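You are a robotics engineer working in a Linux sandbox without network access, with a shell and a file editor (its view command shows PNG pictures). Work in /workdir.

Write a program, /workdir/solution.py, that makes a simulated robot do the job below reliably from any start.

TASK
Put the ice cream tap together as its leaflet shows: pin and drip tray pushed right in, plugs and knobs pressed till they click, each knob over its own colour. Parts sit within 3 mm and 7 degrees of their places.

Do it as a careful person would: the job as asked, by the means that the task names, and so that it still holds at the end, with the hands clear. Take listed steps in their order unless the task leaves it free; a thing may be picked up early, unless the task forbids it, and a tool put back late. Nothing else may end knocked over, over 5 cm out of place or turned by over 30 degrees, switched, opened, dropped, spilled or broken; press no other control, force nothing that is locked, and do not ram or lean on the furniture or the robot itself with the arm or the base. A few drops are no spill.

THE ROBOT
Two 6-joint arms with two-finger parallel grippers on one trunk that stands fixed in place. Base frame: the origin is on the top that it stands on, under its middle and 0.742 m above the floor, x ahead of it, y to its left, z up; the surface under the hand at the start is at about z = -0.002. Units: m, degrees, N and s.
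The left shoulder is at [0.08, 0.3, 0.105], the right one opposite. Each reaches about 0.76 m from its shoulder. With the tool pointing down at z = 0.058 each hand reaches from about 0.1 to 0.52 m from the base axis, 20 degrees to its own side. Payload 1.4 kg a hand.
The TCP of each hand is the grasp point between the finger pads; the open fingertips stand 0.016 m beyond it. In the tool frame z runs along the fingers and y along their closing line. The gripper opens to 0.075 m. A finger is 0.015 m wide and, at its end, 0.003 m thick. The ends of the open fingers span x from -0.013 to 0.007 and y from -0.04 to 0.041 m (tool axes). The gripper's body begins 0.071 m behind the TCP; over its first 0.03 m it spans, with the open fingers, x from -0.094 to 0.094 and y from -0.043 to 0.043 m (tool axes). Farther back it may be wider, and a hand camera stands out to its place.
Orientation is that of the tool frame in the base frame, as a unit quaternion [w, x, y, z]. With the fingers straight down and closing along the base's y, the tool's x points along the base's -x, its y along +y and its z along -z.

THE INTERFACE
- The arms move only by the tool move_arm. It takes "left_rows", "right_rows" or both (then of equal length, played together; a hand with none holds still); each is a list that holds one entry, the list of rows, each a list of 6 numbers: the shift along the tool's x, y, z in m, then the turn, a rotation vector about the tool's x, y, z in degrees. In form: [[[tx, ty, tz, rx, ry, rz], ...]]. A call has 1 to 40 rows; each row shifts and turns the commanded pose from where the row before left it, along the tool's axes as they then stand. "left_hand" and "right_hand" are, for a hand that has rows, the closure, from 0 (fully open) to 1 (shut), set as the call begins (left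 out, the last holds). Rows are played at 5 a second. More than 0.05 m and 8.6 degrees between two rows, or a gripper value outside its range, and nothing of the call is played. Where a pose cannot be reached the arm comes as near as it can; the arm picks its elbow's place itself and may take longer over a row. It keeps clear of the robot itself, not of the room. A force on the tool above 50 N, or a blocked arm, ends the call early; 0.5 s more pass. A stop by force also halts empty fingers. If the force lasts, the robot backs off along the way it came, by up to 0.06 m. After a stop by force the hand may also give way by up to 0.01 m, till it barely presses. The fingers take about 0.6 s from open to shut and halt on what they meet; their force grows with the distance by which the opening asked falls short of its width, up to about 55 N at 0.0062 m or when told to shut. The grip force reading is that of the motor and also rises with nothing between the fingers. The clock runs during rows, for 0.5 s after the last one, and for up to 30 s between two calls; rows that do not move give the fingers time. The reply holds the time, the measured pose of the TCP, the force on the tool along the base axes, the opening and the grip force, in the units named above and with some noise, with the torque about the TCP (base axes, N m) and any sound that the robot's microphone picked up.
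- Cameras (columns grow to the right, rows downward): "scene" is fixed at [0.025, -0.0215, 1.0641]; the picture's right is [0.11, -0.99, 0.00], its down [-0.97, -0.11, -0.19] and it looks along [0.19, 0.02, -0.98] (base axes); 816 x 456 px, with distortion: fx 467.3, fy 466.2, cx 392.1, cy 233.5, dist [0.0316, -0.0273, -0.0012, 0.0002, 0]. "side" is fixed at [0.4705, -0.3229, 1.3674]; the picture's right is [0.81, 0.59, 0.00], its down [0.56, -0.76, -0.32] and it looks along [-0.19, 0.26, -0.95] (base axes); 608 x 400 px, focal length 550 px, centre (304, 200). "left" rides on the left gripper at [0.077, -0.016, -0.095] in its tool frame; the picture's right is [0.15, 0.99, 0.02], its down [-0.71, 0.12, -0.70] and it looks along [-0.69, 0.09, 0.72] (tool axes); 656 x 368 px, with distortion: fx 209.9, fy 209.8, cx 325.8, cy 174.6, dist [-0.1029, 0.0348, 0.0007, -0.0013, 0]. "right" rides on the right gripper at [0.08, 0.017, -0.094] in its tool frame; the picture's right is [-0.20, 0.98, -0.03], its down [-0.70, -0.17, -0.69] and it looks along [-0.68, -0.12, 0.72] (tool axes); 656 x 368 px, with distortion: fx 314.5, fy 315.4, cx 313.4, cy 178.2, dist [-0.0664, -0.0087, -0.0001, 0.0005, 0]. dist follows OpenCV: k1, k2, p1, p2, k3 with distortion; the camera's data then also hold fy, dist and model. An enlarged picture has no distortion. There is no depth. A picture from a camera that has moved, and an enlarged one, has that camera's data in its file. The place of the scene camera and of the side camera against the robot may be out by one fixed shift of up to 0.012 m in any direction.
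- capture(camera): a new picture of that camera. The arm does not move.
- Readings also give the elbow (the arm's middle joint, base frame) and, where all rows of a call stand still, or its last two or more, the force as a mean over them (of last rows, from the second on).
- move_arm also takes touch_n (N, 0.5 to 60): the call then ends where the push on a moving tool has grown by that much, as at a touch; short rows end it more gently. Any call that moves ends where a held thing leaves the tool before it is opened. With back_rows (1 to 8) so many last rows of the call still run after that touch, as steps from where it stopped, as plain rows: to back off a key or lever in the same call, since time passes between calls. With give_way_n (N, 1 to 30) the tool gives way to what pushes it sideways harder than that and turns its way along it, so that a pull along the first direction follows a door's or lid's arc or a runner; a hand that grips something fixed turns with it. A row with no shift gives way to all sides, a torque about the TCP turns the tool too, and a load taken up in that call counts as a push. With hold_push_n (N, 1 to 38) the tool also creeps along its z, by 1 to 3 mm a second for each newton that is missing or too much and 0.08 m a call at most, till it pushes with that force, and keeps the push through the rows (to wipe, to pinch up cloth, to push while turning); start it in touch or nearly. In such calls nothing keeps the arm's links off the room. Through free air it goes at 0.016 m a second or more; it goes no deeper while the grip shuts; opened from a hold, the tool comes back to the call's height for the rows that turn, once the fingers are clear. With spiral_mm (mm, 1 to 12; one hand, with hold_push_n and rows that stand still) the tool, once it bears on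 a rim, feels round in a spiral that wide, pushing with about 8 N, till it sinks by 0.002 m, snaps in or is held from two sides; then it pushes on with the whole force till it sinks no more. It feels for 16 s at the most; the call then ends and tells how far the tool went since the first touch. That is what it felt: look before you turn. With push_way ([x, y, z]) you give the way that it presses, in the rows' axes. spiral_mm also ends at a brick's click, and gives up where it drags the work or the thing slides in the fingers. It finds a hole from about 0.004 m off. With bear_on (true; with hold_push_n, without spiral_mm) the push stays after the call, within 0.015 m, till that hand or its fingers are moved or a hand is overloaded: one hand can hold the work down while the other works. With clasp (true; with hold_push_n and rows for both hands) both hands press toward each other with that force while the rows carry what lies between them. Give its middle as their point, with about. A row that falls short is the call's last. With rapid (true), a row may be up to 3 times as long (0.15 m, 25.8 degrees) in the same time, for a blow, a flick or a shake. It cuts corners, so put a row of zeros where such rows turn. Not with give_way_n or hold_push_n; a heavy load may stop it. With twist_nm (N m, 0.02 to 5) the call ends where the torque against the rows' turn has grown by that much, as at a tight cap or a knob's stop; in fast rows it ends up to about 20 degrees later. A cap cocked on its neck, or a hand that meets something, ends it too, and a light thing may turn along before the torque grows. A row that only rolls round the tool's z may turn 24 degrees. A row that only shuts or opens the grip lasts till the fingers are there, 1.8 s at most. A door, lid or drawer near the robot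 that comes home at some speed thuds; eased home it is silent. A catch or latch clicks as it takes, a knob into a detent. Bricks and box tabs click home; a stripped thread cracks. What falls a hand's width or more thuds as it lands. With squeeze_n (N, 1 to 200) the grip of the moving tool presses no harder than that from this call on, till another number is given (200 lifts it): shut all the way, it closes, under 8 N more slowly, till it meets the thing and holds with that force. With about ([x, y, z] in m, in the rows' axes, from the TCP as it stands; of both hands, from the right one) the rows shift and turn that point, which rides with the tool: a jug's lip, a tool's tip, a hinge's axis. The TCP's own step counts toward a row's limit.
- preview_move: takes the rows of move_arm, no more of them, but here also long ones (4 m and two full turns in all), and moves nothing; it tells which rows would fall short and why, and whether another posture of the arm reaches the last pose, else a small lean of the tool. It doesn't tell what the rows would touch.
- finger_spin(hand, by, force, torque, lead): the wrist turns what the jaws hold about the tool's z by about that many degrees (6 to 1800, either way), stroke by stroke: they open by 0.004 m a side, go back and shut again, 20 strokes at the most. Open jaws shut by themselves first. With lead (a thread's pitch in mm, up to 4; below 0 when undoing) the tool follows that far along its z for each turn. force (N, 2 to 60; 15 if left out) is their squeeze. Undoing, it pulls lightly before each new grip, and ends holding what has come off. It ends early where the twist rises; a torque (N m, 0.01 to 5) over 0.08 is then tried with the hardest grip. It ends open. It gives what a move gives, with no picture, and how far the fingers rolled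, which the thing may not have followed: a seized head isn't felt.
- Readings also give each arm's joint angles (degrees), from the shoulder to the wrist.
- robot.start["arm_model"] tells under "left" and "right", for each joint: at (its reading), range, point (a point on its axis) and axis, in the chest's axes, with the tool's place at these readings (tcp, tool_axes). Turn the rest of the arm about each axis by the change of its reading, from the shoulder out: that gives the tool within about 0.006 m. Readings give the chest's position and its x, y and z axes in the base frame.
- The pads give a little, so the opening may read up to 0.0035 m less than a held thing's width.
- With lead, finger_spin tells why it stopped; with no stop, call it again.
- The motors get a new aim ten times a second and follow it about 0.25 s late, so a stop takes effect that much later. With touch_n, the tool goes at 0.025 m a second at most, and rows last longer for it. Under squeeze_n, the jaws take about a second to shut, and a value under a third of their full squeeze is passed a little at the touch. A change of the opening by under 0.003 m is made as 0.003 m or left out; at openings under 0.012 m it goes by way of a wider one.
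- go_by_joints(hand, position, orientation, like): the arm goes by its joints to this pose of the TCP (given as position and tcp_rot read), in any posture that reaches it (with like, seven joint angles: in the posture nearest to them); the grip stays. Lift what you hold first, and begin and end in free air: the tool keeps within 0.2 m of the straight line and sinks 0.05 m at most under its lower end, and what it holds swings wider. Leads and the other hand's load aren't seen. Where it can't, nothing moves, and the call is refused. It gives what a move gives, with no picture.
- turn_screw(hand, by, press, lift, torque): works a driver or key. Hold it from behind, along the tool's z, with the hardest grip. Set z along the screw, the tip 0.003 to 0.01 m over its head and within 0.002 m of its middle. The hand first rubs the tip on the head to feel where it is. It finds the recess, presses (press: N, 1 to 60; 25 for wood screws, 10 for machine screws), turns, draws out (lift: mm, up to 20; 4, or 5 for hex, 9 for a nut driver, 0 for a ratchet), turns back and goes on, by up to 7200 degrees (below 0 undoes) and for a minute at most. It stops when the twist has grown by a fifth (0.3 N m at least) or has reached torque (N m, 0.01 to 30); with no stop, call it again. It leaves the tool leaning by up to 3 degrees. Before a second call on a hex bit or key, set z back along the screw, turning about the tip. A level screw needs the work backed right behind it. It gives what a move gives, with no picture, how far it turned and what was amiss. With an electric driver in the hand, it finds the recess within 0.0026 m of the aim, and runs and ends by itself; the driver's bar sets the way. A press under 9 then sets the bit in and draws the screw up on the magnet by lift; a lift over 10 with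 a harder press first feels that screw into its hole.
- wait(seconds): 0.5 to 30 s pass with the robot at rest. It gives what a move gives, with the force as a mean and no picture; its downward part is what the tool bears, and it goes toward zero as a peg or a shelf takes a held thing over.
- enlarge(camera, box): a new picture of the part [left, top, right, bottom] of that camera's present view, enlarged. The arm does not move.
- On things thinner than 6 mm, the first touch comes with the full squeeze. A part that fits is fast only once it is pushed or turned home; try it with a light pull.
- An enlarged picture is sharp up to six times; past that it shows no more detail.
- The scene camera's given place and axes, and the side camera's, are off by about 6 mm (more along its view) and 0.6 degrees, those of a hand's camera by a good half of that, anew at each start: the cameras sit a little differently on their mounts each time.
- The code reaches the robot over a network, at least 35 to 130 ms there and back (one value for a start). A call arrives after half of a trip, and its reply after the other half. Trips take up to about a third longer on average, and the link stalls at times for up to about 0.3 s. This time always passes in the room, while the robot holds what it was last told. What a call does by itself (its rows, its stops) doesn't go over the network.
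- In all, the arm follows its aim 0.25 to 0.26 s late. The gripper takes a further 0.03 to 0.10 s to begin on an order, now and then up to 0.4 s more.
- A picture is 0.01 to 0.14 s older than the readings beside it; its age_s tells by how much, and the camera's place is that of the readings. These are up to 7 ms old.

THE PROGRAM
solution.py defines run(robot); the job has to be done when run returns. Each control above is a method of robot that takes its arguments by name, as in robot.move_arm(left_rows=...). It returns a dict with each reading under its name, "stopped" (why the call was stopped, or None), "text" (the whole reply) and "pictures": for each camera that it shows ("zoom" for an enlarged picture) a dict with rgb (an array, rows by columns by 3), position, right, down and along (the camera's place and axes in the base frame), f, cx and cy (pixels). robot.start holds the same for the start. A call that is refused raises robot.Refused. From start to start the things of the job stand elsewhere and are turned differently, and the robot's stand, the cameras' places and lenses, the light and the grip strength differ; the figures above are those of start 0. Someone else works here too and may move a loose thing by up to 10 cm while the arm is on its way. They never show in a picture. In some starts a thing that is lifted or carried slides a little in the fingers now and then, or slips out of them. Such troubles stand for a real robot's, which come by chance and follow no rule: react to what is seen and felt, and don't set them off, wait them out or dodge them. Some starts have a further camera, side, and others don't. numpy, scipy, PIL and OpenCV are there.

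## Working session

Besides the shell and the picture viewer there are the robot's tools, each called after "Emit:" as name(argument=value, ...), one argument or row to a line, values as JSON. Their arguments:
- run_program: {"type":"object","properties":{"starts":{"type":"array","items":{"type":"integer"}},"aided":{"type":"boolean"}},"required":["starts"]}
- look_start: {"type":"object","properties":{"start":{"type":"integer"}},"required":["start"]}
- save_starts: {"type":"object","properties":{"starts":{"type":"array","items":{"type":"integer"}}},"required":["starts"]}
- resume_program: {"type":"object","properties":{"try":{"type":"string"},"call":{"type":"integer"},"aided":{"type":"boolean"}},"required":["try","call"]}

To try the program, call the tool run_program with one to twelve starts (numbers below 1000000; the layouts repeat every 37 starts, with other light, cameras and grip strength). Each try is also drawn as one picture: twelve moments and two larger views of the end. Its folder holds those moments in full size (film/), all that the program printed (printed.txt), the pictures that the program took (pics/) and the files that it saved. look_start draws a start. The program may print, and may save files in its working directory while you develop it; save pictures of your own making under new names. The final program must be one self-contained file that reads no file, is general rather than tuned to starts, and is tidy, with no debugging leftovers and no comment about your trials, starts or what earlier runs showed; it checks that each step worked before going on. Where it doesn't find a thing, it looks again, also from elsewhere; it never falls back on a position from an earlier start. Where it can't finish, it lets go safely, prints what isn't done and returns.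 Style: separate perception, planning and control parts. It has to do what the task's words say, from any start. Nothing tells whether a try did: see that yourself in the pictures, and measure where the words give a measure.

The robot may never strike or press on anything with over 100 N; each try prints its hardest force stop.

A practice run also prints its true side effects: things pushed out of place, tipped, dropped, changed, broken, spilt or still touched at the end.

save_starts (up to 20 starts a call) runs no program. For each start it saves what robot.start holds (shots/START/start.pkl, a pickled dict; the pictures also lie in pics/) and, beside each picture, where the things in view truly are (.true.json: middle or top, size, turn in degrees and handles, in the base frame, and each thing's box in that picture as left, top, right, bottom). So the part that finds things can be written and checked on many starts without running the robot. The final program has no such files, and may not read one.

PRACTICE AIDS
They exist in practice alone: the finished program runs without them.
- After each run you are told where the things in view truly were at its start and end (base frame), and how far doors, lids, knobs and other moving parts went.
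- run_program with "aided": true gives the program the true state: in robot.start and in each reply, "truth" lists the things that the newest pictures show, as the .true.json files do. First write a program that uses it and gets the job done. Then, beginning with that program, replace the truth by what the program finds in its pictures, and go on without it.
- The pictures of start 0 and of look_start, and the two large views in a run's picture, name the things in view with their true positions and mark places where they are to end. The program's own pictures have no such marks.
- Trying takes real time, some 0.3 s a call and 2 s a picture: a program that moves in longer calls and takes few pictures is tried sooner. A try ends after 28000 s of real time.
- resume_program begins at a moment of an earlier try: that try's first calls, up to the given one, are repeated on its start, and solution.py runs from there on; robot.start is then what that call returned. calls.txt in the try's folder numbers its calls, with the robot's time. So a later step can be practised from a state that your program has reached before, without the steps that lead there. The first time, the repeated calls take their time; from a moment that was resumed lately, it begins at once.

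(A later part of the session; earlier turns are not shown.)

```bash
cd /workdir && cat src/f_table.py
```

```text
from e_calibration import *

# ======================================================================================
# Perception: a map of the table, and the parts on it
# ======================================================================================

CELL, MAP_CORNER, MAP_SHAPE = 2.5 * MM, np.array([-0.2, -0.9]), (420, 720)
LEAFLET_WIDTH, LEAFLET_HEIGHT = 0.43, 0.28


def cell_of(points):
    cells = np.clip(np.round((points[..., :2] - MAP_CORNER) / CELL).astype(int), 0, np.array(MAP_SHAPE) - 1)
    return cells[..., 0], cells[..., 1]


def place_of(cells, height):
    flat = MAP_CORNER + CELL * np.asarray(cells, float)
    return np.concatenate([flat, np.full(flat.shape[:-1] + (1,), height)], -1)


def disc(radius):
    steps = np.arange(-int(radius), int(radius) + 1)
    return (np.hypot(steps[:, None], steps) <= radius).astype(np.uint8)


def footprint(points, margin=0.0):
    mask = np.zeros(MAP_SHAPE, np.uint8)
    hull = cv2.convexHull(np.round((points[:, 1::-1] - MAP_CORNER[::-1]) / CELL * 16).astype(np.int32))
    cv2.fillConvexPoly(mask, hull, 1, shift=4)
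    return cv2.dilate(mask, disc(margin / CELL)) > 0


def from_above(view, image, height):
    """An image with the view's outline, laid on the map at that height."""
    back, zoom = inverse(view.camera.frame), np.array(image.shape[1::-1]) / view.size
    lens = np.diag([*(view.focal * zoom), 1])
    lens[:2, 2] = (view.centre + 0.5) * zoom - 0.5
    plane = np.column_stack([back[:3, 1] * CELL, back[:3, 0] * CELL, apply(back, [*MAP_CORNER, height])])
    return cv2.warpPerspective(image, lens @ plane, MAP_SHAPE[::-1], flags=cv2.WARP_INVERSE_MAP | cv2.INTER_NEAREST)


class Part:
    """A part of the tap: on the table, in a hand or in its seat."""

    def __init__(self, kind, frame, rest=0, support=1.0):
        self.kind, self.frame, self.rest, self.support = kind, frame, rest, support
        self.seat, self.in_hand = None, None

    def node(self, scale, spread=None):
        return Node(self.frame, spread, self.kind.shapes, scale, traced=spread is not None)

    def skin(self, scale):
        return apply(self.frame, self.kind.skin * scale * MM)

    def middle(self, scale):
        return apply(self.frame, self.kind.middle * scale * MM)


def find_boards(points, table, facing):
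    """The boards (leaflets) that lean back about that way: the lower and upper corners of each."""
    boards = []
    headings, slopes = np.meshgrid(facing + np.arange(-15, 16, 1.0) * DEG, np.arange(56, 76, 2.5) * DEG)
    normals = (ring(headings) - EZ / np.tan(slopes)[..., None]).reshape(-1, 3)
    points = points - table * EZ
    for _ in range(7):
        high = points[points[:, 2] > 0.02]
        votes = np.array([np.bincount(np.clip(high @ n / 0.004, 0, 249).astype(int), minlength=250) for n in normals])
        votes[:, [0, -1]] = 0
        best, offset = np.unravel_index(ndimage.uniform_filter1d(votes * 1.0, 3).argmax(), votes.shape)
        back, slope, offset = level(headings.flat[best]), math.tan(slopes.flat[best]), (offset + 0.5) * 0.004
        along, behind = np.cross(EZ, back), points @ normals[best] - offset
        strips = np.round(points @ along / 0.005).astype(int) + 300
        counts = np.bincount(strips[(np.abs(behind) < 0.008) & (points[:, 2] > 0.035)], minlength=600)
        runs, _ = ndimage.label(ndimage.binary_closing(ndimage.binary_opening(counts >= 5, [1] * 2), [1] * 10))
        run = np.flatnonzero(runs == np.bincount(runs, counts * (runs > 0)).argmax())
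        within = (strips >= run[0] - 3) & (strips <= run[-1] + 3)
        on_it = points[within & (np.abs(behind) < 0.008), 2]
        if runs.any() and (on_it > 0.06).sum() > 60 and ((on_it > 0.02) & (on_it < 0.06)).sum() > 60 and len(run) > 24:
            ends = (run[[0, -1]] + [-301, -299]) * 0.005
            far = int(ends.sum() > 0)
            ends[far] += (2 * far - 1) * max(LEAFLET_WIDTH - np.ptp(ends), 0)
            boards.append(np.array([[back * (offset + z / slope) + along * end + EZ * (table + z) for end in ends]
                                    for z in (0, LEAFLET_HEIGHT)]))
            points = points[~within | (behind < -0.02)]
        else:
            points = points[~within | (np.abs(behind) > 0.008)]
    return boards


class Overview:
    """What a set of views says about each place on the table."""

    def __init__(self, views, tap, table):
        self.views, self.table, self.blockers = views, table, [tap]
        self.small = [cv2.resize(view.rgb, None, fx=0.5, fy=0.5, interpolation=cv2.INTER_AREA) for view in views]
        self.clear = [self.unblocked(view, small) for view, small in zip(views, self.small)]
        self.agreement, self.surface = self.sweep()
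        cells = np.argwhere((self.agreement > 0.22) & ~footprint(apply(tap.frame, skin_of(tap.shapes) * MM), 0.03))
        cloud = place_of(cells, table) + EZ * self.surface[tuple(cells.T)][:, None]
        self.boards = find_boards(cloud, table, heading(tap.frame[:3, 0]))
        for board in self.boards:
            face = np.vstack([board[0], board[1, ::-1]]) / MM
            self.blockers.append(Node(np.eye(4), shapes=[Prism(face, face - 5 * EZ, None)], traced=False))
        self.clear = [self.unblocked(view, small) for view, small in zip(views, self.small)]
        self.plain = [self.plain_grey(small) * clear for small, clear in zip(self.small, self.clear)]
        self.seen, votes = self.count(self.clear, 0), self.count(self.plain, 0)
        bare = ndimage.binary_opening((votes >= 1) & (votes >= 0.26 * self.seen), disc(1.5))
        labels, _ = ndimage.label(bare)
        self.bare = bare & (np.bincount(labels.ravel())[labels] * CELL ** 2 > 0.07 ** 2)

    def unblocked(self, view, small):
        coarse = np.moveaxis(np.mgrid[2:view.size[1]:4, 2:view.size[0]:4], 0, -1)[..., ::-1]
        rays = view.rays(coarse).reshape(-1, 3)
        clear = np.isinf(first_hit(view.gripper + self.blockers, view.camera.frame[:3, 3], rays)) & (rays[:, 2] < -0.3)
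        return cv2.erode(cv2.resize(clear.reshape(coarse.shape[:2]).astype(np.uint8), small.shape[1::-1]), disc(3.2))

    @staticmethod
    def plain_grey(small):
        smooth, grey = cv2.GaussianBlur(small, (0, 0), 0.6), small.mean(2)
        slope = np.hypot(*(cv2.Sobel(np.log(smooth + 20), -1, k, 1 - k) for k in (0, 1))).max(2) / 8
        plain = (slope < 0.028) & (np.linalg.norm(tint_of(smooth), axis=2) < 0.15) & (grey > 0.4 * np.percentile(grey, 70))
        return cv2.morphologyEx(plain.astype(np.uint8), cv2.MORPH_OPEN, disc(3.2))

    def count(self, images, height):
        return sum(from_above(view, image, self.table + height) for view, image in zip(self.views, images))

    def sweep(self):
        """For each place, how well the views' fine detail agrees at the best height, and that height."""
        details = []
        for small, clear in zip(self.small, self.clear):
            logs = np.log(small + 30)
            detail = cv2.GaussianBlur(logs, (0, 0), 0.7) - cv2.GaussianBlur(logs, (0, 0), 2.25)
            detail /= np.sqrt(cv2.GaussianBlur((detail ** 2).sum(2), (0, 0), 2.5) + 0.03 ** 2)[..., None]
            details.append(np.dstack([detail * clear[..., None], clear]).astype(np.float32))
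        best, surface = np.zeros((2,) + MAP_SHAPE, np.float32)
        for height in np.arange(0, 0.22, 0.004):
            total, squares = np.zeros((2,) + MAP_SHAPE + (4,), np.float32)
            for view, detail in zip(self.views, details):
                laid = from_above(view, detail, self.table + height)
                total += laid
                cv2.accumulateSquare(laid, squares)
            pairs = total * total - squares
            score = cv2.blur(cv2.transform(pairs, np.float32([[1, 1, 1, 0]])) / (pairs[..., 3] + 6), (7, 7))
            surface[score > best] = height
            best = np.maximum(best, score)
        return best, surface

    def hull(self, tables):
        """For each place, the height of the lowest line of sight over it to one of these pixels."""
        heights = np.full(MAP_SHAPE, 0.12, np.float32)
        for height in np.arange(0.115, 0, -0.005):
            heights[self.count(tables, height) >= 1] = height
        return heights

    def heights(self, explained):
        """How high the things may be that are not explained: each no higher than the lowest line of
        sight over it to bare table. Shadows and tape hide no more table than they cover, and are left
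        out. Also gives the places that are not bare."""
        onto_bare = [self.bare[cell_of(view.on_level(np.moveaxis(np.indices(clear.shape), 0, -1)[..., ::-1] * 2 + 0.5,
                                                     self.table))] * clear for view, clear in zip(self.views, self.clear)]
        heights = self.hull([cv2.dilate(plain * bare, disc(1)) for plain, bare in zip(self.plain, onto_bare)])
        clutter = ndimage.binary_opening(~self.bare & ~explained & (self.seen >= 2), disc(2.3))
        breadth = cv2.dilate(ndimage.distance_transform_edt(clutter).astype(np.float32) * CELL, disc(10))
        relief = cv2.dilate(cv2.blur((heights - self.hull(onto_bare)) * clutter, (5, 5)), disc(10))
        self.relief = relief  # DEV
        heights = np.minimum(heights, 3.5 * breadth - 0.015) * ((relief > 0.007) | (breadth > 0.028))
        heights = np.maximum(heights, self.surface * (self.agreement > 0.4))
        heights = cv2.medianBlur((heights * clutter * (heights > 0.021)).astype(np.float32), 5)
        for board in self.boards:
            cells = np.argwhere(footprint(board.reshape(4, 3), 5 * MM))
            rise = (board[1, 0] - board[0, 0]) * [1, 1, 0]
            heights[tuple(cells.T)] = 0.02 + LEAFLET_HEIGHT * (place_of(cells, 0) - board[0, 0]) @ rise / (rise @ rise)
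        return heights, ~(self.bare | explained)

    def share(self, test, heights):
        """The share of views in which each place passes a test, at the worst of these heights."""
        images = [(test(small, plain) * clear).astype(np.float32)
                  for small, plain, clear in zip(self.small, self.plain, self.clear)]
        return np.min([self.count(images, z) / (self.count(self.clear, z) + 0.7) for z in heights], 0)

    def leads(self, kind):
        """Places where a part of this kind may lie, the likeliest first."""
        if kind.colour in TINTS:
            share = self.share(lambda small, plain: likeness(small, kind.colour), [0.012])
        elif kind.colour == 'black':
            share = self.share(lambda small, plain: ramp(small.max(2) / np.percentile(small, 70), 0.6, 0.4), [0.01])
        else:
            share = self.share(lambda small, plain: (1 - plain) * ramp(np.linalg.norm(tint_of(small), axis=2), 0.3, 0.15),
                               [0.004, 0.018])
        share = share.astype(np.float32)
        inner, outer = (20, 70) if kind is TRAY else (5, 25)
        peak = cv2.GaussianBlur(share, (0, 0), inner * MM / CELL) - cv2.GaussianBlur(share, (0, 0), outer * MM / CELL)
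        near_bare = ndimage.distance_transform_edt(~self.bare) * CELL < outer * MM + 0.015
        cells = np.argwhere((peak == cv2.dilate(peak, disc(7))) & (peak > 0.15) & near_bare)
        return place_of(cells[np.argsort(-peak[tuple(cells.T)])], self.table)


def resting_spread(frame, slide, turn, sink=1.0 * MM, tilt=0.5 * DEG):
    """The spread of a part that may slide and turn on the table."""
    return np.kron(np.eye(2), frame[:3, :3].T) @ np.diag([slide, slide, sink, tilt, tilt, turn])


def open_views(views, point, radius, blockers):
    """The views that show most of a ball, the sharpest first."""
    points, rated = point + np.vstack([ring(np.arange(8) * math.pi / 4), 0 * EZ]) * radius, []
    for view in views:
        eye = view.camera.frame[:3, 3]
        shown = view.shows(view.project(points)) & (first_hit(view.gripper + blockers, eye, points - eye) > 1)
        if shown.mean() > 0.6:
            rated.append((shown.mean() ** 3 * view.focal / norm(point - eye), view))
    return [view for _, view in sorted(rated, key=lambda pair: -pair[0])]


def match_part(kind, views, place, radius, scale, blockers, rests):
    """The part of this kind that best explains the views near a place on the table."""
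    middle = kind.resting(0, place, 0, scale) @ shift(kind.middle * scale * MM)
    matchers = [Matcher(view, middle[:3, 3], radius, 1.3 * kind.radius * MM, 1.2 * MM) for view in views]
    guesses = []
    for rest in rests:
        for yaw in kind.yaws(rest, min(15 * DEG, 6 / kind.radius)):
            node = Node(kind.resting(rest, place, yaw, scale), shapes=kind.shapes, scale=scale)
            found = [matcher.best([node], [node] + blockers) for matcher in matchers]
            guesses.append((sum(score for score, _ in found), rest, node.frame, found))
    best = None
    for _, rest, frame, found in sorted(guesses, key=lambda guess: -guess[0])[:4]:
        centre = apply(frame, kind.middle * scale * MM)
        view, (_, move) = max(zip(views, found), key=lambda pair: pair[1][0])
        frame = shift(view.on_level(view.project(centre + move), centre[2]) - centre) @ frame
        part = refine_part(Part(kind, frame, rest), views, scale, blockers, 3 * MM)
        if best is None or part.support > best.support:
            best = part
    return best


def refine_part(part, views, scale, blockers, reach):
    node = part.node(scale, resting_spread(part.frame, 10 * MM, 20 * DEG))
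    for view in views:
        view.anchor(0.8 * MM if len(views) > 1 else 0.0)
    fit(views, [node] + blockers, reach, 0.4 * MM)
    for view in views:
        view.anchor()
    return Part(part.kind, node.frame, part.rest, node.support)


def find_parts(overview, kind, wanted, scale, taken, rests):
    """Parts of a kind outside the places that are taken, the surest first."""
    found, tried = [], taken.copy()
    for place in overview.leads(kind)[:wanted + 11]:
        views = open_views(overview.views, place + 0.012 * EZ, min(kind.radius, 40) * MM, overview.blockers)[:3]
        if len(views) >= 2 and not tried[cell_of(place)]:
            part = match_part(kind, views, place, (12 + 0.15 * kind.radius) * MM, scale, overview.blockers, rests)
            if part.support > 0.3 and tried[cell_of(apply(part.frame, kind.cover * scale * MM))].mean() < 0.2:
                found.append(part)
                tried |= footprint(part.skin(scale), 4 * MM)
        if sum(part.support > 0.55 for part in found) >= wanted:
            break
    return sorted(found, key=lambda part: -part.support)
```

```bash
cd /workdir && cat src/g_world.py src/i_control.py
```

```text
from f_table import *

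# ======================================================================================
# Perception: all that is known of the bench, and how new pictures change it
# ======================================================================================

PINCH = shift(10 * MM * EZ)


class World:
    def __init__(self, start):
        self.arms = [Arm(hand, start) for hand in HANDS]
        self.calibration = Calibration(self.arms)
        self.shapes, self.flavours, self.tap_known = tap_shapes(), None, False
        self.parts, self.overview = [], None
        self.clutter, self.covered = np.zeros(MAP_SHAPE, np.float32), np.ones(MAP_SHAPE, bool)

    @property
    def table(self):
        return self.calibration.state[2]

    @property
    def scale(self):
        return self.calibration.scale

    def other(self, arm):
        return self.arms[arm is self.arms[0]]

    def on_tap(self, points):
        return apply(self.calibration.tap, np.asarray(points, float) * self.scale * MM)

    def way(self, seat):
        return self.calibration.tap[:3, :3] @ seat.way

    def seat_frame(self, seat, short=0.0):
        return self.calibration.tap @ pose(seat.axes, (seat.place - seat.way * short) * self.scale * MM)

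    def offset(self, seat, part):
        """How far a part is short of its seat and beside the way in (mm), and by how much it is turned."""
        frame = inverse(self.calibration.tap) @ part.frame
        home = pose(seat.axes, seat.place)
        miss = apply(frame, seat.lead * self.scale * MM) / (self.scale * MM) - apply(home, seat.lead)
        axis = 2 if part.kind.fold > 2 else 0
        turned = angle_between(frame[:3, axis], home[:3, axis])
        if part.kind.fold == 2:
            flipped = apply(frame, seat.lead * [-1, -1, 1] * self.scale * MM) / (self.scale * MM) - apply(home, seat.lead)
            miss, turned = (miss, turned) if turned < math.pi / 2 else (flipped, math.pi - turned)
        return -miss @ seat.way, norm(np.cross(miss, seat.way)), max(turned, angle_between(frame[:3, 2], home[:3, 2]))

    def loose(self, kind):
        return [part for part in self.parts if part.kind is kind and part.seat is None and part.in_hand is None]

    def tap_node(self, traced=False):
        return Node(self.calibration.tap, shapes=self.shapes, scale=self.scale, traced=traced)

    def part_nodes(self, without=None):
        return [part.node(self.scale) for part in self.parts if part is not without]

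    def blockers(self, without=None):
        return [self.tap_node()] + self.part_nodes(without)

    def note(self, reply):
        for arm in self.arms:
            before = arm.q
            arm.note(reply)
            self.calibration.travelled(arm, norm(arm.q - before))
            if arm.held:
                arm.held.frame = arm.tool @ arm.held.in_hand

    def heights(self, without=None):
        """The height of everything over the table, but for one part and for what the hands hold."""
        heights = self.clutter.copy()
        heights[footprint(ring(np.arange(12) * math.pi / 6) * 0.045)] = 0.7
        heights[footprint(self.on_tap(BASE))] = PLATE * MM * self.tap_known
        nodes = [self.tap_node()] * self.tap_known
        nodes += [part.node(self.scale) for part in self.parts if part is not without and part.in_hand is None]
        for node in nodes:
            centre, radius = ball_around(tuple(node.shapes))
            centre = apply(node.frame, centre * self.scale * MM)
            cells = np.argwhere(footprint(centre + corners((-1, -1, 0), (1, 1, 0)) * radius * self.scale * MM))
            eye = centre * [1, 1, 0] + EZ * (self.table + 20)
            tops = 20 * (1 - first_hit([node], eye, place_of(cells, self.table) - eye))
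            np.maximum.at(heights, tuple(cells.T), tops)
        return heights

    # The tap and the arms

    def learn_cameras(self, views):
        for arm in self.arms:
            own = [view for view in views if view.arm is arm]
            arm.white = colour_cast(own)
            for view in own:
                view.rgb /= arm.white.astype(np.float32)
            self.calibration.set_bracket(arm, find_bracket(arm, own))

    def sight_tap(self, view, play, frame=None, blockers=()):
        """The sighting of the tap in a view, as a list of one or none."""
        view.anchor(play)
        tap = Node(self.calibration.tap if frame is None else frame, shapes=self.shapes, scale=self.scale)
        fit([view], [tap] + list(blockers), min(play, 5 * MM), 0.3 * MM)
        if tap.points > 50: log('  tap', view.arm.hand, round(tap.support, 2), tap.points, (self.calibration.miss(self.calibration.state, view.sighting(tap)) / [MM, MM, MM, DEG, DEG, DEG]).round(1))  # DEV
        return [view.sighting(tap)] * (tap.support > 0.36 and tap.points > 50)

    def absorb(self, sightings, rounds=2):
        """Refines the calibration; the parts in the tap go with the tap."""
        before = self.calibration.tap
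        self.calibration.absorb(sightings, rounds)
        self.carry_with_tap(before)

    def carry_with_tap(self, before):
        for part in self.parts:
            if part.seat:
                part.frame = self.calibration.tap @ inverse(before) @ part.frame

    def find_tap(self, views):
        """Finds the tap wherever it stands. Tells whether it was seen."""
        sightings, frame = [], None
        for view in views:
            view.anchor()
            rough = spot_tap(view, self.table, self.scale)
            found = [] if rough is None else self.sight_tap(view, 20 * MM, rough)
            sightings, frame = sightings + found, rough if found else frame
        if sightings:
            before = self.calibration.tap
            self.calibration.state[[0, 1, 3]] = *frame[:2, 3], heading(frame[:3, 0])
            self.calibration.loosen_tap(0.05)
            self.carry_with_tap(before)
            self.absorb(sightings, 6)
            self.tap_known = True
        return bool(sightings)

    def track_tap(self, views, play=4 * MM, blockers=()):
        """Refines the calibration by those views that show the tap. Tells how many did."""
        blockers = self.part_nodes() + list(blockers)
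        sightings = [found for view in views for found in self.sight_tap(view, play, blockers=blockers)]
        self.absorb(sightings, 2 + 2 * (len(views) > 2))
        for view in views:
            view.anchor()
        return len(sightings)

    def read_labels(self, views):
        """The flavours of the three labels from left to right, or None where the views leave it open."""
        likes, blockers = np.zeros((3, 3)), self.blockers()
        spots = np.array([(FRONT - 1, y, TOP - 24.3 + z) for y in range(-20, 21, 4) for z in (-11, -8, 8, 11)])
        for view, (row, y) in itertools.product(views, enumerate(ROWS)):
            points, eye = self.on_tap(spots + EY * y), view.camera.frame[:3, 3]
            pixels = view.project(points)
            shown = view.shows(pixels) & (first_hit(blockers + view.gripper, eye, points - eye) > 1)
            if unit(points[0] - eye) @ self.calibration.tap[:3, 0] > 0.25:
                likes[row] += [np.mean(likeness(sample(view.rgb, pixels), flavour) * shown) for flavour in FLAVOURS]
        rated = sorted((likes[range(3), order].sum(), order) for order in itertools.permutations(range(3)))
        if rated[-1][0] > 1.3 * rated[-2][0] + 0.3:
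            self.flavours = [FLAVOURS[k] for k in rated[-1][1]]
            self.shapes = tap_shapes(self.flavours)
        return self.flavours

    # The table

    def take_stock(self, views):
        """Starts afresh with the loose parts that a round of views shows."""
        self.overview = Overview(views, self.tap_node(), self.table)
        self.parts = [part for part in self.parts if part.seat]
        for kind in STOCK:
            wanted = self.missing(kind)
            if wanted:
                rests = [0] if kind is LEVER else range(len(kind.rests))
                self.parts += find_parts(self.overview, kind, wanted, self.scale, self.explained(3 * MM), rests)[:wanted]
        self.draw_map()

    def missing(self, kind):
        return STOCK[kind] - sum(part.kind is kind for part in self.parts)

    def explained(self, margin):
        mask = footprint(self.on_tap(BASE), margin)
        for part in self.parts:
            mask |= footprint(part.skin(self.scale), margin)
        return mask

    def draw_map(self):
        self.clutter, self.covered = self.overview.heights(self.explained(13 * MM))
        for arm in self.arms:
            foot = footprint(arm.kinematics.base + ring(np.arange(12) * math.pi / 6) * [0.08, 0.14, 0])
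            self.clutter[foot] = np.minimum(self.clutter[foot], 0.02)

    def recognise(self, kind, views, place, radius, expected=None):
        """The part of this kind that close views show near a place on the table, or None."""
        blockers = self.blockers(expected)
        part = match_part(kind, views, np.array([*place[:2], self.table]), radius, self.scale, blockers,
                          range(len(kind.rests)))
        if expected:
            same = refine_part(expected, views, self.scale, blockers, 5 * MM)
            part = same if same.support > part.support - 0.02 else part
        log('recognise', kind.name, round(part.support, 2), part.rest, part.middle(self.scale), expected and (round(same.support, 2), (twist_between(expected.frame, part.frame) / [MM, MM, MM, DEG, DEG, DEG]).round(1)))  # DEV
        show('rec', views, [part.node(self.scale, [])] + blockers)  # DEV
        return part if part.support > 0.4 else None

    # Parts in a hand and in the tap

    def watch_held(self, views, slack):
        """Refines how the part lies in the hand that took the first view. `slack` (1 at most) is how
        unsure that is. Tells how well the views bear it out."""
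        arm = views[0].arm
        part, best = arm.held, None
        spread = np.array([4 * MM, 0.7 * MM, 4 * MM, 2 * DEG, 10 * DEG, 2 * DEG])
        own_spread = np.array([0, 0, 0, 0, 0, 10 * DEG * (part.kind is LEVER)])
        for tilt, reach in ((0, 3 + 4 * slack), (0, 12), (-15, 8), (15, 8), (-35, 8), (35, 8)):
            for view in views:
                view.anchor(0.5 * MM * (len(views) > 1))
            grip = Node(PINCH @ pose(rot_about(1, tilt * DEG)), spread, parent=views[0].tool)
            held = Node(inverse(PINCH) @ part.in_hand, own_spread, part.kind.shapes, self.scale, parent=grip)
            scene = [self.tap_node(len(views) > 1)] + self.part_nodes(part) + views[0].gripper
            fit(views, [held] + scene, reach * MM)
            if best is None or held.support > best.support + 0.05:
                best = held
            if best.support > 0.5:
                break
        log('held', round(best.support, 2), best.points, (twist_between(inverse(PINCH), inverse(PINCH) @ inverse(arm.tool_at(views[0].q)) @ best.frame @ inverse(part.in_hand)) / [MM, MM, MM, DEG, DEG, DEG]).round(1))  # DEV
        show('held', views, [best] + scene)  # DEV
        if best.support > 0.3:
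            part.in_hand = inverse(arm.tool_at(views[0].q)) @ best.frame
            part.frame = arm.tool @ part.in_hand
        return best.support

    def watch_seated(self, seat, views):
        """Refines where a part sits that was put in its seat. Tells how well the views bear it out."""
        part, best = seat.part, None
        way, short = self.way(seat), self.offset(seat, seat.part)[0]
        spread = np.column_stack([np.diag([1.5 * MM] * 3 + [3 * DEG] * 3), np.r_[way @ part.frame[:3, :3] * 0.01, 0, 0, 0]])
        blockers = self.blockers(part)
        for advance in sorted(np.arange(short, -8, -5), key=abs)[:14]:
            node = Node(shift(way * advance * self.scale * MM) @ part.frame, spread, part.kind.shapes, self.scale)
            fit(views, [node] + blockers, 4 * MM)
            if best is None or node.support > best.support:
                best = node
        if best.support > 0.3:
            part.frame = best.frame
        log('seated', round(best.support, 2), best.points, np.array(self.offset(seat, part)) / [1, 1, DEG])  # DEV
        show('seated', views, [best] + blockers)  # DEV
        return best.support
from h_planning import *

# ======================================================================================
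# Control: one arm
# ======================================================================================


class Setback(Exception):
    """A step did not work out; the bench has to be looked over before going on."""


class Driver:
    """Moves one arm. The arm trails the pose that it is told (its aim), so small moves are made by
    shifting the aim by what the readings still lack."""

    STIFFNESS = np.array([80.0, 80, 80, 10, 10, 10])

    def __init__(self, robot, world, arm):
        self.robot, self.world, self.arm, self.aim = robot, world, arm, arm.read

    @property
    def aimed(self):
        return self.arm.kinematics.solve(self.aim)[0]

    def send(self, poses, width=None):
        """Plays these poses as rows, and one more that stands still."""
        hand, poses = self.arm.hand, list(poses) + [poses[-1]]
        for first in range(0, len(poses), 40):
            batch = poses[first:first + 40]
            rows = [(twist_between(a, b) / [1, 1, 1, DEG, DEG, DEG]).tolist() for a, b in zip([self.aim] + batch, batch)]
            options = {hand + '_rows': [rows]}
            if width is not None and first == 0:
                options[hand + '_hand'] = float(np.clip(1 - width / 0.075, 0, 1))
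            reply = self.robot.move_arm(**options)
            self.world.note(reply)
            self.aim = batch[-1]
            trace_joints(self, batch)  # DEV
            if reply['stopped']:
                self.aim = self.arm.read
                raise Setback('the %s arm was stopped: %s' % (hand, reply['stopped']))
        return reply

    def follow(self, postures, width=None):
        """Goes through these postures, slowly at both ends."""
        poses = self.arm.kinematics.forward(joint_path(np.vstack([self.aimed, postures]), 0.5 * DEG))
        steps = np.array([twist_between(a, b) for a, b in zip(poses, poses[1:])])
        rows = np.cumsum(np.maximum(np.linalg.norm(steps[:, :3], axis=1) / 0.042,
                                    np.linalg.norm(steps[:, 3:], axis=1) / (7.3 * DEG)))
        marks = [0.0]
        while marks[-1] < rows[-1]:
            marks.append(marks[-1] + min(1.0, 0.25 + 0.3 * min(marks[-1], rows[-1] - marks[-1])))
        return self.send(poses[np.searchsorted(rows, marks[1:], 'right')], width)

    def grip(self, width):
        self.send([self.aim] * 4, width)

    def nudge(self, tool, gain=1.0):
        """Shifts the aim by what the joints lack to this pose of the tool."""
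        lack = self.arm.joints_for(tool)[0] - self.arm.q
        self.follow([np.clip(self.aimed + gain * lack, self.arm.kinematics.low, self.arm.kinematics.high)])

    def settle(self, tool, tolerance, point=PINCH[:3, 3], tries=7):
        """Nudges till a point that rides with the tool is where this pose has it."""
        for _ in range(tries):
            now = self.arm.tool
            if norm(apply(now, point) - apply(tool, point)) + 0.02 * norm(twist_between(now, tool)[3:]) < tolerance:
                break
            self.nudge(tool)
        return norm(apply(self.arm.tool, point) - apply(tool, point))

    def glide(self, tool, step):
        """Goes straight to a pose in free air, and corrects the way at each step."""
        start = self.arm.tool
        count = math.ceil(norm(tool[:3, 3] - start[:3, 3]) / step)
        for k in range(count):
            self.nudge(blend(start, tool, (k + 1) / count))

    def feed(self, tool, way, marks, most=12.0):
        """Goes on along a line through a pose, from mark to mark. Where that takes a push of more
        than `most`, or the tool stays behind, it stops. Tells how far the tool got."""
        force, lag, reached = self.arm.force, (self.aim - self.arm.read)[:3, 3], 0.0
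        for before, mark in zip([0.0] + list(marks), marks):
            self.nudge(shift(way * min(mark, reached + 1.5 * (mark - before))) @ tool)
            reached = (self.arm.tool - tool)[:3, 3] @ way
            push, behind = (force - self.arm.force) @ way, ((self.aim - self.arm.read)[:3, 3] - lag) @ way
            log('  feed %.1f reached %.1f push %.1f behind %.1f off' % (mark / MM, reached / MM, push, behind / MM), (twist_between(shift(way * reached) @ tool, self.arm.tool) / [MM, MM, MM, DEG, DEG, DEG]).round(1))  # DEV
            if push > most or behind > 0.02:
                break
        return reached

    def bear(self, posture, force):
        """Aims beyond a posture by as much as makes the motors push with that force."""
        kinematics = self.arm.kinematics
        torques = kinematics.jacobian(self.arm.q).T @ np.append(force, np.cross(0.016 * self.arm.read[:3, 2], force))
        return self.follow([np.clip(posture + torques / self.STIFFNESS, kinematics.low, kinematics.high)])

    def relax(self, lag):
        """Takes the aim back to the given lag of the joints, so that the hand presses on nothing."""
        self.follow([self.arm.q + lag])

    def look(self, points=None, margin=0.0):
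        """A picture of these points and a margin round them, or of the wide field ahead of the fingers."""
        lens = self.arm.lens
        size, centre = np.array(np.shape(lens['rgb'])[1::-1]), np.array([lens['cx'], lens['cy']])
        if points is None:
            half = min(size[0] / 2, 1.1 * lens['f']) * size / size[0]
            middle = centre - [0, 0.33 * lens['f']]
        else:
            local = apply(inverse(self.arm.tool @ self.arm.mount()), points)
            local = np.vstack([local + side * margin * (EX + EY) for side in (-1, 1)])
            flat = np.clip(local[:, :2] / np.maximum(local[:, 2:], 0.02), -1.2, 1.2)
            square = (flat ** 2).sum(1, keepdims=True)
            pixels = np.clip(centre + lens['f'] * flat * (1 + square * (lens['dist'][0] + square * lens['dist'][1])), 0, size)
            half, middle = np.maximum(np.ptp(pixels, axis=0) / 2, 56), (pixels.min(0) + pixels.max(0)) / 2
        middle = np.clip(middle, half, size - half)
        picture = self.robot.enlarge(camera=self.arm.hand, box=[int(v) for v in (*(middle - half), *(middle + half))])
        return HandView(self.arm, picture['pictures']['zoom'])
```

```bash
cd /workdir && cat src/h_planning.py
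```

```text
from g_world import *

# ======================================================================================
# Planning: free space and ways through it
# ======================================================================================

# Balls (x, y, z, radius) in the tool's frame that cover a finger, with y from its pad, and the hand.
FINGER_BALLS = MM * np.array(
    [(4, 1.4, 13, 3), (-4, 1.4, 13, 3), (-6.5, 1.7, 11, 3), (4, 2, 7, 3), (-11, 2, 6, 3)]
    + [(x, 2.5, 0, 5.5) for x in (2, -6, -14)] + [(x, 4, -10, 5.5) for x in (2, -10, -22)]
    + [(x, 7, -22, 9) for x in (0, -15, -30)] + [(x, 10, -34, 9) for x in (0, -20, -43)]
    + [(x, 13, -47, 14) for x in (-4, -30, -56)] + [(x, 14, -64, 21) for x in (-9, -44, -78)])
HAND_BALLS = MM * np.array(
    [(x, y, -80, 21) for x in (-11, -46, -82) for y in (-32, 0, 32)]
    + [(-44, 0, z, 38) for z in (-120, -150, -185)] + [(-85, y, -104, 21) for y in (-14, 14)]
    + [(15, 0, -122, 21), (48, 0, -117, 21)])
CRUISE_HEIGHT, CRUISE_GAP = 0.10, 20 * MM
PARK = np.array([25, -25, 0, 75, 0, 0]) * DEG


def balls_of(arm, q, width, load=None):
    """Centres and radii of the balls that cover fingers, hand, forearm and load, for postures (n, 6)."""
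    camera = np.append(apply(arm.bracket, -12 * MM * EZ), 21 * MM)
    finger = FINGER_BALLS + [0, width / 2, 0, 0]
    held = np.zeros((0, 4)) if load is None else np.column_stack([load, np.full(len(load), 3 * MM)])
    hand = np.vstack([finger, finger * [1, -1, 1, 1], HAND_BALLS, camera, held])
    tool, joints, _ = arm.kinematics.chain(q + arm.bend(q, arm.errors))
    links = [joints[:, 4]] + [joints[:, 3] + share * (joints[:, 2] - joints[:, 3]) for share in (0, 0.25, 0.5, 0.75, 1)]
    centres = np.concatenate([apply_each(tool, hand[:, :3]), np.stack(links, 1)], 1)
    return apply(arm.foot(arm.errors), centres), np.append(hand[:, 3], [55 * MM] * 6)


def load_of(arm, scale):
    return apply(arm.held.in_hand, arm.held.kind.cover * scale * MM) if arm.held else None


def distance_to_line(points, start, end):
    run = end - start
    share = np.clip(((points - start) * run).sum(-1, keepdims=True) / (run * run).sum(-1, keepdims=True), 0, 1)
    return np.linalg.norm(points - start - share * run, axis=-1)


def joint_path(postures, step=1.5 * DEG):
    """Postures in even, small steps along straight legs in joint space."""
    legs = [np.linspace(a, b, int(norm(b - a) / step) + 2)[1:] for a, b in zip(postures, postures[1:])]
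    return np.vstack([postures[:1]] + legs)


class Space:
    """Tells how far an arm is from the things on the table, from itself and from the other arm."""

    FAR = 35 * MM

    def __init__(self, world, without=None):
        self.table, self.heights = world.table, world.heights(without)
        if world.overview is None and world.tap_known:
            self.heights = np.maximum(self.heights, self.feared(world))
        cells = np.argwhere(self.heights > 0)
        tops = self.heights[tuple(cells.T)]
        counts = np.maximum((tops - cv2.erode(self.heights, disc(1))[tuple(cells.T)]) / CELL, 1).astype(int)
        depths = np.arange(counts.sum()) - np.repeat(np.cumsum(counts) - counts, counts)
        skin = np.repeat(place_of(cells, self.table) + EZ * tops[:, None], counts, 0) - EZ * CELL * depths[:, None]
        self.tree, self.balls = cKDTree(skin, balanced_tree=False), None

    @staticmethod
    def feared(world):
        """Heights to keep above while there is no map: a leaflet may lean beside the tap or behind it."""
        x, y, _ = apply(inverse(world.calibration.tap), place_of(np.moveaxis(np.indices(MAP_SHAPE), 0, -1), 0)).T
        return np.clip(2.2 * (x - np.where(np.abs(y) < 0.13, 0.09, -0.04)), 0, LEAFLET_HEIGHT).T * (x.T < 0.26)

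    def beside(self, arm, postures, width, load=None):
        """This space with the other arm in it, in all these postures."""
        space, (centres, radii) = copy.copy(self), balls_of(arm, np.array(postures), width, load)
        space.balls = centres.reshape(-1, 3), np.tile(radii, len(centres))
        return space

    def gaps(self, arm, q, width, load=None, floor=0.0):
        """The least gap for each of the postures (n, 6). Fingertips may come close to the table."""
        centres, radii = balls_of(arm, q, width, load)
        heights = centres[..., 2] - self.table
        gaps = (heights - radii - floor) * np.where((radii < 6 * MM) & (floor == 0), 3, 1)
        gaps[heights < self.heights[cell_of(centres)]] = -0.01
        base, elbows = arm.kinematics.base, arm.kinematics.chain(q)[1][:, 2:3]
        own = np.minimum(distance_to_line(centres, base * [1, 1, 0], base) - 0.05,
                         distance_to_line(centres, base, elbows) - 0.04) - radii
        least = np.minimum(np.minimum(gaps.min(1), own[:, :-6].min(1)), self.FAR)
        for radius in np.unique(radii)[::-1]:
            live = least > 0
            near = self.tree.query(centres[live][:, radii == radius], distance_upper_bound=radius + self.FAR, eps=0.05)[0]
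            least[live] = np.minimum(least[live], near.min(1) - radius)
        return np.minimum(least, self.from_other_arm(centres, radii)) if self.balls else least

    def from_other_arm(self, centres, radii):
        others, sizes = self.balls
        near = np.min([cKDTree(others[sizes == size]).query(centres, distance_upper_bound=size + 0.11)[0] - size
                       for size in np.unique(sizes)], 0)
        return (near - radii).min(1) - 0.012

    def costs(self, arm, tools, width, load=None):
        """How awkward it is to go through each series of tool poses (poses, ..., 4, 4); inf where impossible."""
        flat = tools.reshape(len(tools), -1, 4, 4)
        costs = np.full(flat.shape[1], np.inf)
        extremes = np.array([(-0.095, 0, -0.05), (0, 0.05, -0.07), (0, -0.05, -0.07), arm.bracket[:3, 3]])
        live = np.flatnonzero((flat[..., 2, :3] @ extremes.T + flat[..., 2, 3:]).min((0, 2)) > self.table)
        q, room = arm.joints_for(flat[:, live], 1)
        room = np.minimum(room, 80 * DEG - np.abs(q[..., 4])).min(0)
        live, q, room = live[room > 2 * DEG], q[:, room > 2 * DEG], room[room > 2 * DEG]
        if len(live):
            gap = np.full(len(live), np.inf)
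            for postures in q:
                gap[gap > 0] = np.minimum(gap[gap > 0], self.gaps(arm, postures[gap > 0], width, load))
            costs[live] = np.where(gap > 0.5 * MM, 5 * np.exp(-gap / 0.004) + np.exp(-gap / 0.012), np.inf)
            costs[live] += 3 * np.exp(-room / (4 * DEG))
        return costs.reshape(tools.shape[1:-2])

    def cruising_gaps(self, arm, q, width, load):
        solved, room = arm.kinematics.solve(arm.kinematics.forward(q))
        sound = (np.abs(solved - q).max(1) < 1e-3) & (room > 0)
        return np.where(sound, self.gaps(arm, q, width, load, CRUISE_HEIGHT - CRUISE_GAP), -1.0)

    def climb(self, arm, q, width, load):
        """Postures straight up from q till the hand is well clear, leaning no more than it must."""
        tool = arm.tool_at(q)
        leans = Rotation.from_rotvec(np.outer(np.arange(0, 70, 2) * DEG, np.cross(level(q[0]), EZ))).as_matrix()
        steps = tool[:3, 3] + EZ * np.arange(0.015, 0.25, 0.015)[:, None, None]
        postures, room = arm.joints_for(pose(leans @ tool[:3, :3], steps))
        path = np.array([q] + [row[free.argmax()] for row, free in zip(postures, room > 2 * DEG) if free.any()])
        gaps = np.minimum(self.cruising_gaps(arm, path, width, load), CRUISE_GAP + 3 * MM)
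        return path[:gaps.argmax() + 1]

    def route(self, arm, start, goal, width, load=None):
        """Postures that lead from start to goal, up, across and down; None where there is no way."""
        up, down = (self.climb(arm, q, width, load) for q in (start, goal))
        ends, chance = np.array([up[-1], down[-1]]), np.random.default_rng(0)
        needed = min(CRUISE_GAP, self.cruising_gaps(arm, ends, width, load).min() - 3 * MM)
        if needed < 2 * MM:
            return None
        vias = ends[0] + chance.random((150, 1)).round(1) * (ends[1] - ends[0])
        vias += chance.normal([0, -12, -14, 0, 0, 0], [14, 12, 14, 18, 18, 30], (150, 6)) * DEG * chance.uniform(0.2, 1.8, (150, 1))
        vias = vias[np.abs(vias[:, 4]) < 75 * DEG]
        nodes = np.vstack([ends, vias[self.cruising_gaps(arm, vias, width, load) > needed + 8 * MM]])
        lengths = np.linalg.norm((nodes[:, None] - nodes) * [1, 1, 1, 0.6, 0.6, 0.4], axis=2) + 0.3
        passed = set()
        for _ in range(150):
            before, legs = dijkstra(lengths, indices=1, return_predecessors=True)[1], [0]
            while legs[-1] not in (1, -9999):
                legs.append(before[legs[-1]])
            if legs[-1] != 1:
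                break
            for a, b in set(zip(legs, legs[1:])) - passed:
                if self.cruising_gaps(arm, joint_path(nodes[[a, b]], 2 * DEG), width, load).min() > needed:
                    passed.add((a, b))
                else:
                    lengths[a, b] = lengths[b, a] = 0
            if passed >= set(zip(legs, legs[1:])):
                return np.vstack([up, nodes[legs[1:-1]], down[::-1]])
        return None


# ======================================================================================
# Planning: looks, grasps and pushes
# ======================================================================================


def plan_looks(space, arm, points, blockers, dislike, distances=(0.2, 0.25, 0.32, 0.42)):
    """Postures from which the hand's camera sees these points, the best first. `dislike` rates lines of sight."""
    mount = arm.mount()
    gaze = mount[:3, :3] @ unit([0, -0.28, 1])
    facing, dip, distance, roll = np.meshgrid(np.arange(0, 360, 15) * DEG, np.arange(20, 90, 13) * DEG, distances,
                                              np.arange(-180, 180, 22.5) * DEG, indexing='ij')
    axes = tool_axes(facing, math.pi / 2 - dip) @ rot_about(2, roll) @ rot_between(gaze, EZ)
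    axes, distance = axes.reshape(-1, roll.shape[-1], 3, 3), distance[..., 0].ravel()
    sights = axes[:, 0] @ gaze
    eyes = points.mean(0) - sights * distance[:, None]
    q, room = arm.joints_for(pose(axes, eyes[:, None] - axes @ mount[:3, 3]), 1)
    costs = np.where((room > 4 * DEG) & (np.abs(q[..., 4]) < 70 * DEG), 0.25 * np.linalg.norm(q - arm.q, axis=-1), np.inf)
    costs += (dislike(sights) + 5 * distance)[:, None]
    rated = []
    for k in np.argsort(costs.min(1))[:np.isfinite(costs.min(1)).sum()]:
        if len(rated) >= 3 and costs[k].min() > sorted(cost for cost, _ in rated)[2]:
            break
        rolls = np.isfinite(costs[k])
        gaps = space.cruising_gaps(arm, q[k, rolls], arm.width, None)
        if gaps.max() > CRUISE_GAP + 3 * MM:
            hidden = first_hit(blockers, eyes[k], points - eyes[k]) < 0.99
            if space.balls:
                hidden |= (distance_to_line(space.balls[0], eyes[k], points[:, None]) < space.balls[1]).any(1)
            totals = np.where(gaps > CRUISE_GAP + 3 * MM, costs[k, rolls] - 20 * gaps, np.inf)
            rated.append((totals.min() + 5 * hidden.mean(), q[k, rolls][totals.argmin()]))
    return [posture for _, posture in sorted(rated, key=lambda pair: pair[0])[:3]]


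def plan_peek(space, arm, hover, points, width):
    """A pose close to the one over a grasp, from which the hand's camera sees these points."""
    lens, mount = arm.lens, arm.mount()
    back, up, lean = (a.ravel() for a in np.meshgrid(np.arange(0, 0.13, 0.02), [0, 0.02, 0.045], np.arange(-30, 11, 10) * DEG))
    turned = hover @ pose(rot_about(1, -lean))
    peeks = shift(np.outer(back, unit(np.cross(EZ, hover[:3, 1]))) + np.outer(up, EZ)) @ turned
    local = apply_each(inverse(peeks @ mount), points)
    flat = local[..., :2] / np.maximum(local[..., 2:], 1e-3)
    unseen = (flat[..., 1] < max(0.06 - lens['cy'] / lens['f'], -0.7)) | (flat[..., 1] > 0.02) | (np.abs(flat[..., 0]) > 0.8)
    halfway = np.array([blend(hover, peek, 0.5) for peek in peeks])
    costs = space.costs(arm, np.array([peeks, halfway]), width) + 4 * unseen.mean(1) + 8 * (back + up) + np.abs(lean)
    return peeks[costs.argmin()] if np.isfinite(costs.min()) else hover


def unlike(sights_so_far, dip=45 * DEG):
    """Dislike of lines of sight that are close to earlier ones, or far from this steepness."""
    def dislike(sights):
        alike = np.max([np.zeros(len(sights))] + [(sights @ earlier) ** 2 for earlier in sights_so_far], 0)
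        return 3 * alike ** 2 + 2 * (np.arcsin(-sights[:, 2]) - dip) ** 2
    return dislike


def grasps_of(kind, scale):
    """Tool poses in a part's frame: (ways to hold it, turns of the part that look the same, 4, 4)."""
    facings = {TRAY: [-90, 90], LEVER: range(0, 360, 15)}.get(kind, [0])
    leans = {TRAY: range(-30, 41, 10), VALVE: range(-100, 101, 10), LEVER: range(-90, 91, 15),
             PIN: range(-130, 131, 10)}.get(kind, range(-180, 180, 10))
    ways = np.array([pose(tool_axes(facing * DEG, lean * DEG), grip * scale * MM)
                     for grip in kind.grips for facing in facings for lean in leans])
    return kind.turns @ (ways @ inverse(PINCH))[:, None]


def backed_off(tools, distance):
    """Tool poses raised out of a grasp without moving along the closing line."""
    closing = tools[..., :3, 1]
    return shift(unit(EZ - closing * closing[..., 2:] - 0.3 * tools[..., :3, 2]) * distance) @ tools


def opening(kind, scale, margin=10):
    return (kind.width * scale + 2 * margin) * MM


HOVER = 0.04


def table_costs(space, arm, kind, frames, grasps, scale):
    """The cost of each grasp for a part that lies on the table in these poses."""
    tools = frames[..., None, None, :, :] @ grasps
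    slant = np.abs(tools[..., 2, 1])
    costs = np.full(slant.shape, np.inf)
    upright = tools[slant < 0.3]
    costs[slant < 0.3] = space.costs(arm, np.array([upright, backed_off(upright, HOVER)]), opening(kind, scale))
    return costs + 12 * slant ** 2 + 1 + tools[..., 2, 2]


STANDOFF = 15


def seat_costs(world, space, arm, seat, grasps):
    """The cost of taking a part into its seat in each of these grasps."""
    last = world.seat_frame(seat, seat.release) @ grasps
    stages = [world.seat_frame(seat, seat.entry + STANDOFF) @ grasps, last, backed_off(last, 0.02)]
    if seat.entry - seat.release > 30:
        stages.append(world.seat_frame(seat, (seat.entry + seat.release) / 2) @ grasps)
    costs = space.costs(arm, np.array(stages), opening(seat.kind, world.scale, 5))
    return costs + 0.5 * (1 + last[..., 2, 2]) + 3 * last[..., 2, 1] ** 2


def stopovers(world, space, kind, count=6):
    """Poses in which a part may be put down on roomy, bare places near the arms, with the risk of each."""
    taken = world.covered | (space.heights > 0)
    room = ndimage.distance_transform_edt(~taken) * CELL - min(kind.radius, 30) * MM
    places = place_of(np.moveaxis(np.indices(MAP_SHAPE), 0, -1), world.table)
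    reaches = np.array([np.linalg.norm((places - arm.kinematics.base)[..., :2], axis=2) for arm in world.arms])
    merit = np.minimum(room, 0.06) - 0.15 * np.maximum(reaches.max(0), 0.38)
    merit[(room < 0.01) | (reaches.min(0) < 0.17) | (reaches.min(0) > 0.46)] = -np.inf
    options = []
    while count and np.isfinite(merit.max()):
        spot = places.reshape(-1, 3)[merit.argmax()]
        merit[np.linalg.norm(places - spot, axis=2) < 0.07] = -np.inf
        poses = [(kind.resting(rest, spot, yaw, world.scale), 2.0 * (kind is PLUG and rest == 1))
                 for rest in range(1 if kind is LEVER else len(kind.rests)) for yaw in kind.yaws(rest, 36 * DEG)]
        poses = [option for option in poses if not taken[cell_of(apply(option[0], kind.cover * world.scale * MM))].any()]
        options, count = options + poses, count - bool(poses)
    return options


class Transfer:
    """One pick and where it leads: to a seat, or first to a pose on the table to be grasped afresh."""

    def __init__(self, cost, part, seat, arm, grasp, stopover):
        self.cost, self.part, self.seat, self.arm, self.grasp, self.stopover = cost, part, seat, arm, grasp, stopover


def plan_transfers(world, seats, detour):
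    """For seats of one kind, the first moves of the best ways to fill them. A stopover costs `detour`."""
    kind, scale, space = seats[0].kind, world.scale, Space(world)
    grasps, parts = grasps_of(kind, scale), world.loose(kind)
    picks = np.array([[table_costs(Space(world, part), arm, kind, part.frame, grasps, scale) for arm in world.arms]
                      for part in parts])
    onward = np.array([[[seat_costs(world, space, arm, seat, grasps).min(1)] for arm in world.arms] for seat in seats])
    stops = [None]

    def best_transfers():
        totals = picks.min(3)[:, None, :, None] + onward
        transfers = []
        for i, j in zip(*linear_sum_assignment(np.minimum(totals.min((2, 3, 4)), 99))):
            hand, stop, way = np.unravel_index(totals[i, j].argmin(), totals.shape[2:])
            grasp = grasps[way, picks[i, hand, way].argmin()]
            transfers.append(Transfer(totals[i, j].min(), parts[i], seats[j], world.arms[hand], grasp, stops[stop]))
        return transfers

    options = stopovers(world, space, kind) if max(t.cost for t in best_transfers()) > detour + 2 else []
    if options:
        stops += [frame for frame, _ in options]
        tolls = detour + np.array([risk for _, risk in options])
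        there = np.array([table_costs(space, arm, kind, np.array(stops[1:]), grasps, scale).min(2) for arm in world.arms])
        left = tolls + (there + onward).min((1, 3))
        again = (there + left[:, None, :, None]).min(2, keepdims=True)
        left = np.minimum(left, tolls + (there + again).min((1, 3)))
        onward = np.concatenate([onward, there + left[:, None, :, None]], 2)
    return [transfer for transfer in best_transfers() if np.isfinite(transfer.cost)]


FINGERTIPS = MM * corners((-5.9, -2.7, 16), (7, 2.7, 16))[::2]


def plan_push(world, part, point, way, length):
    """The arm, and the pose of its shut fingers at the first touch, for pushing a point along a way."""
    space, best = Space(world, part), (np.inf, None, None)
    tilt, side, roll = (a.ravel() * DEG for a in np.meshgrid(np.arange(0, 66, 5), np.arange(0, 360, 20), np.arange(0, 360, 30)))
    across = np.cross(way, EZ if abs(way[2]) < 0.9 else EX)
    axes = np.column_stack([across, np.cross(way, across), way]) @ rot_about(2, side) @ rot_about(1, tilt) @ rot_about(2, roll)
    tips = FINGERTIPS @ np.swapaxes(axes, 1, 2)
    foremost = np.exp((tips @ way) / MM)
    touch = (tips * foremost[..., None]).sum(1) / foremost.sum(1, keepdims=True)
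    tools = pose(axes, point - touch)
    stages = np.array([shift(way * ahead) @ tools for ahead in (length, -0.015)])
    whole = Space(world)
    for arm in world.arms:
        costs = space.costs(arm, stages, 0.0)
        live = np.flatnonzero(np.isfinite(costs))
        if len(live):
            q = arm.joints_for(tools[live], 1)[0]
            _, joints, hinges = arm.kinematics.chain(q)
            levers = np.cross(hinges[:, 3:], point - joints[:, 3:]) @ way
            totals = costs[live] + (100 if way[2] else 30) * (levers ** 2).sum(1) + 0.1 * np.abs(q[:, 5])
            totals += whole.costs(arm, stages[1:, live], 0.0)
            totals[arm.joints_for(shift(way * (length + 0.03)) @ tools[live], 1)[1] < 0] = np.inf
            best = min(best, (totals.min(), arm, tools[live[totals.argmin()]]), key=lambda option: option[0])
    return best[1:]
```

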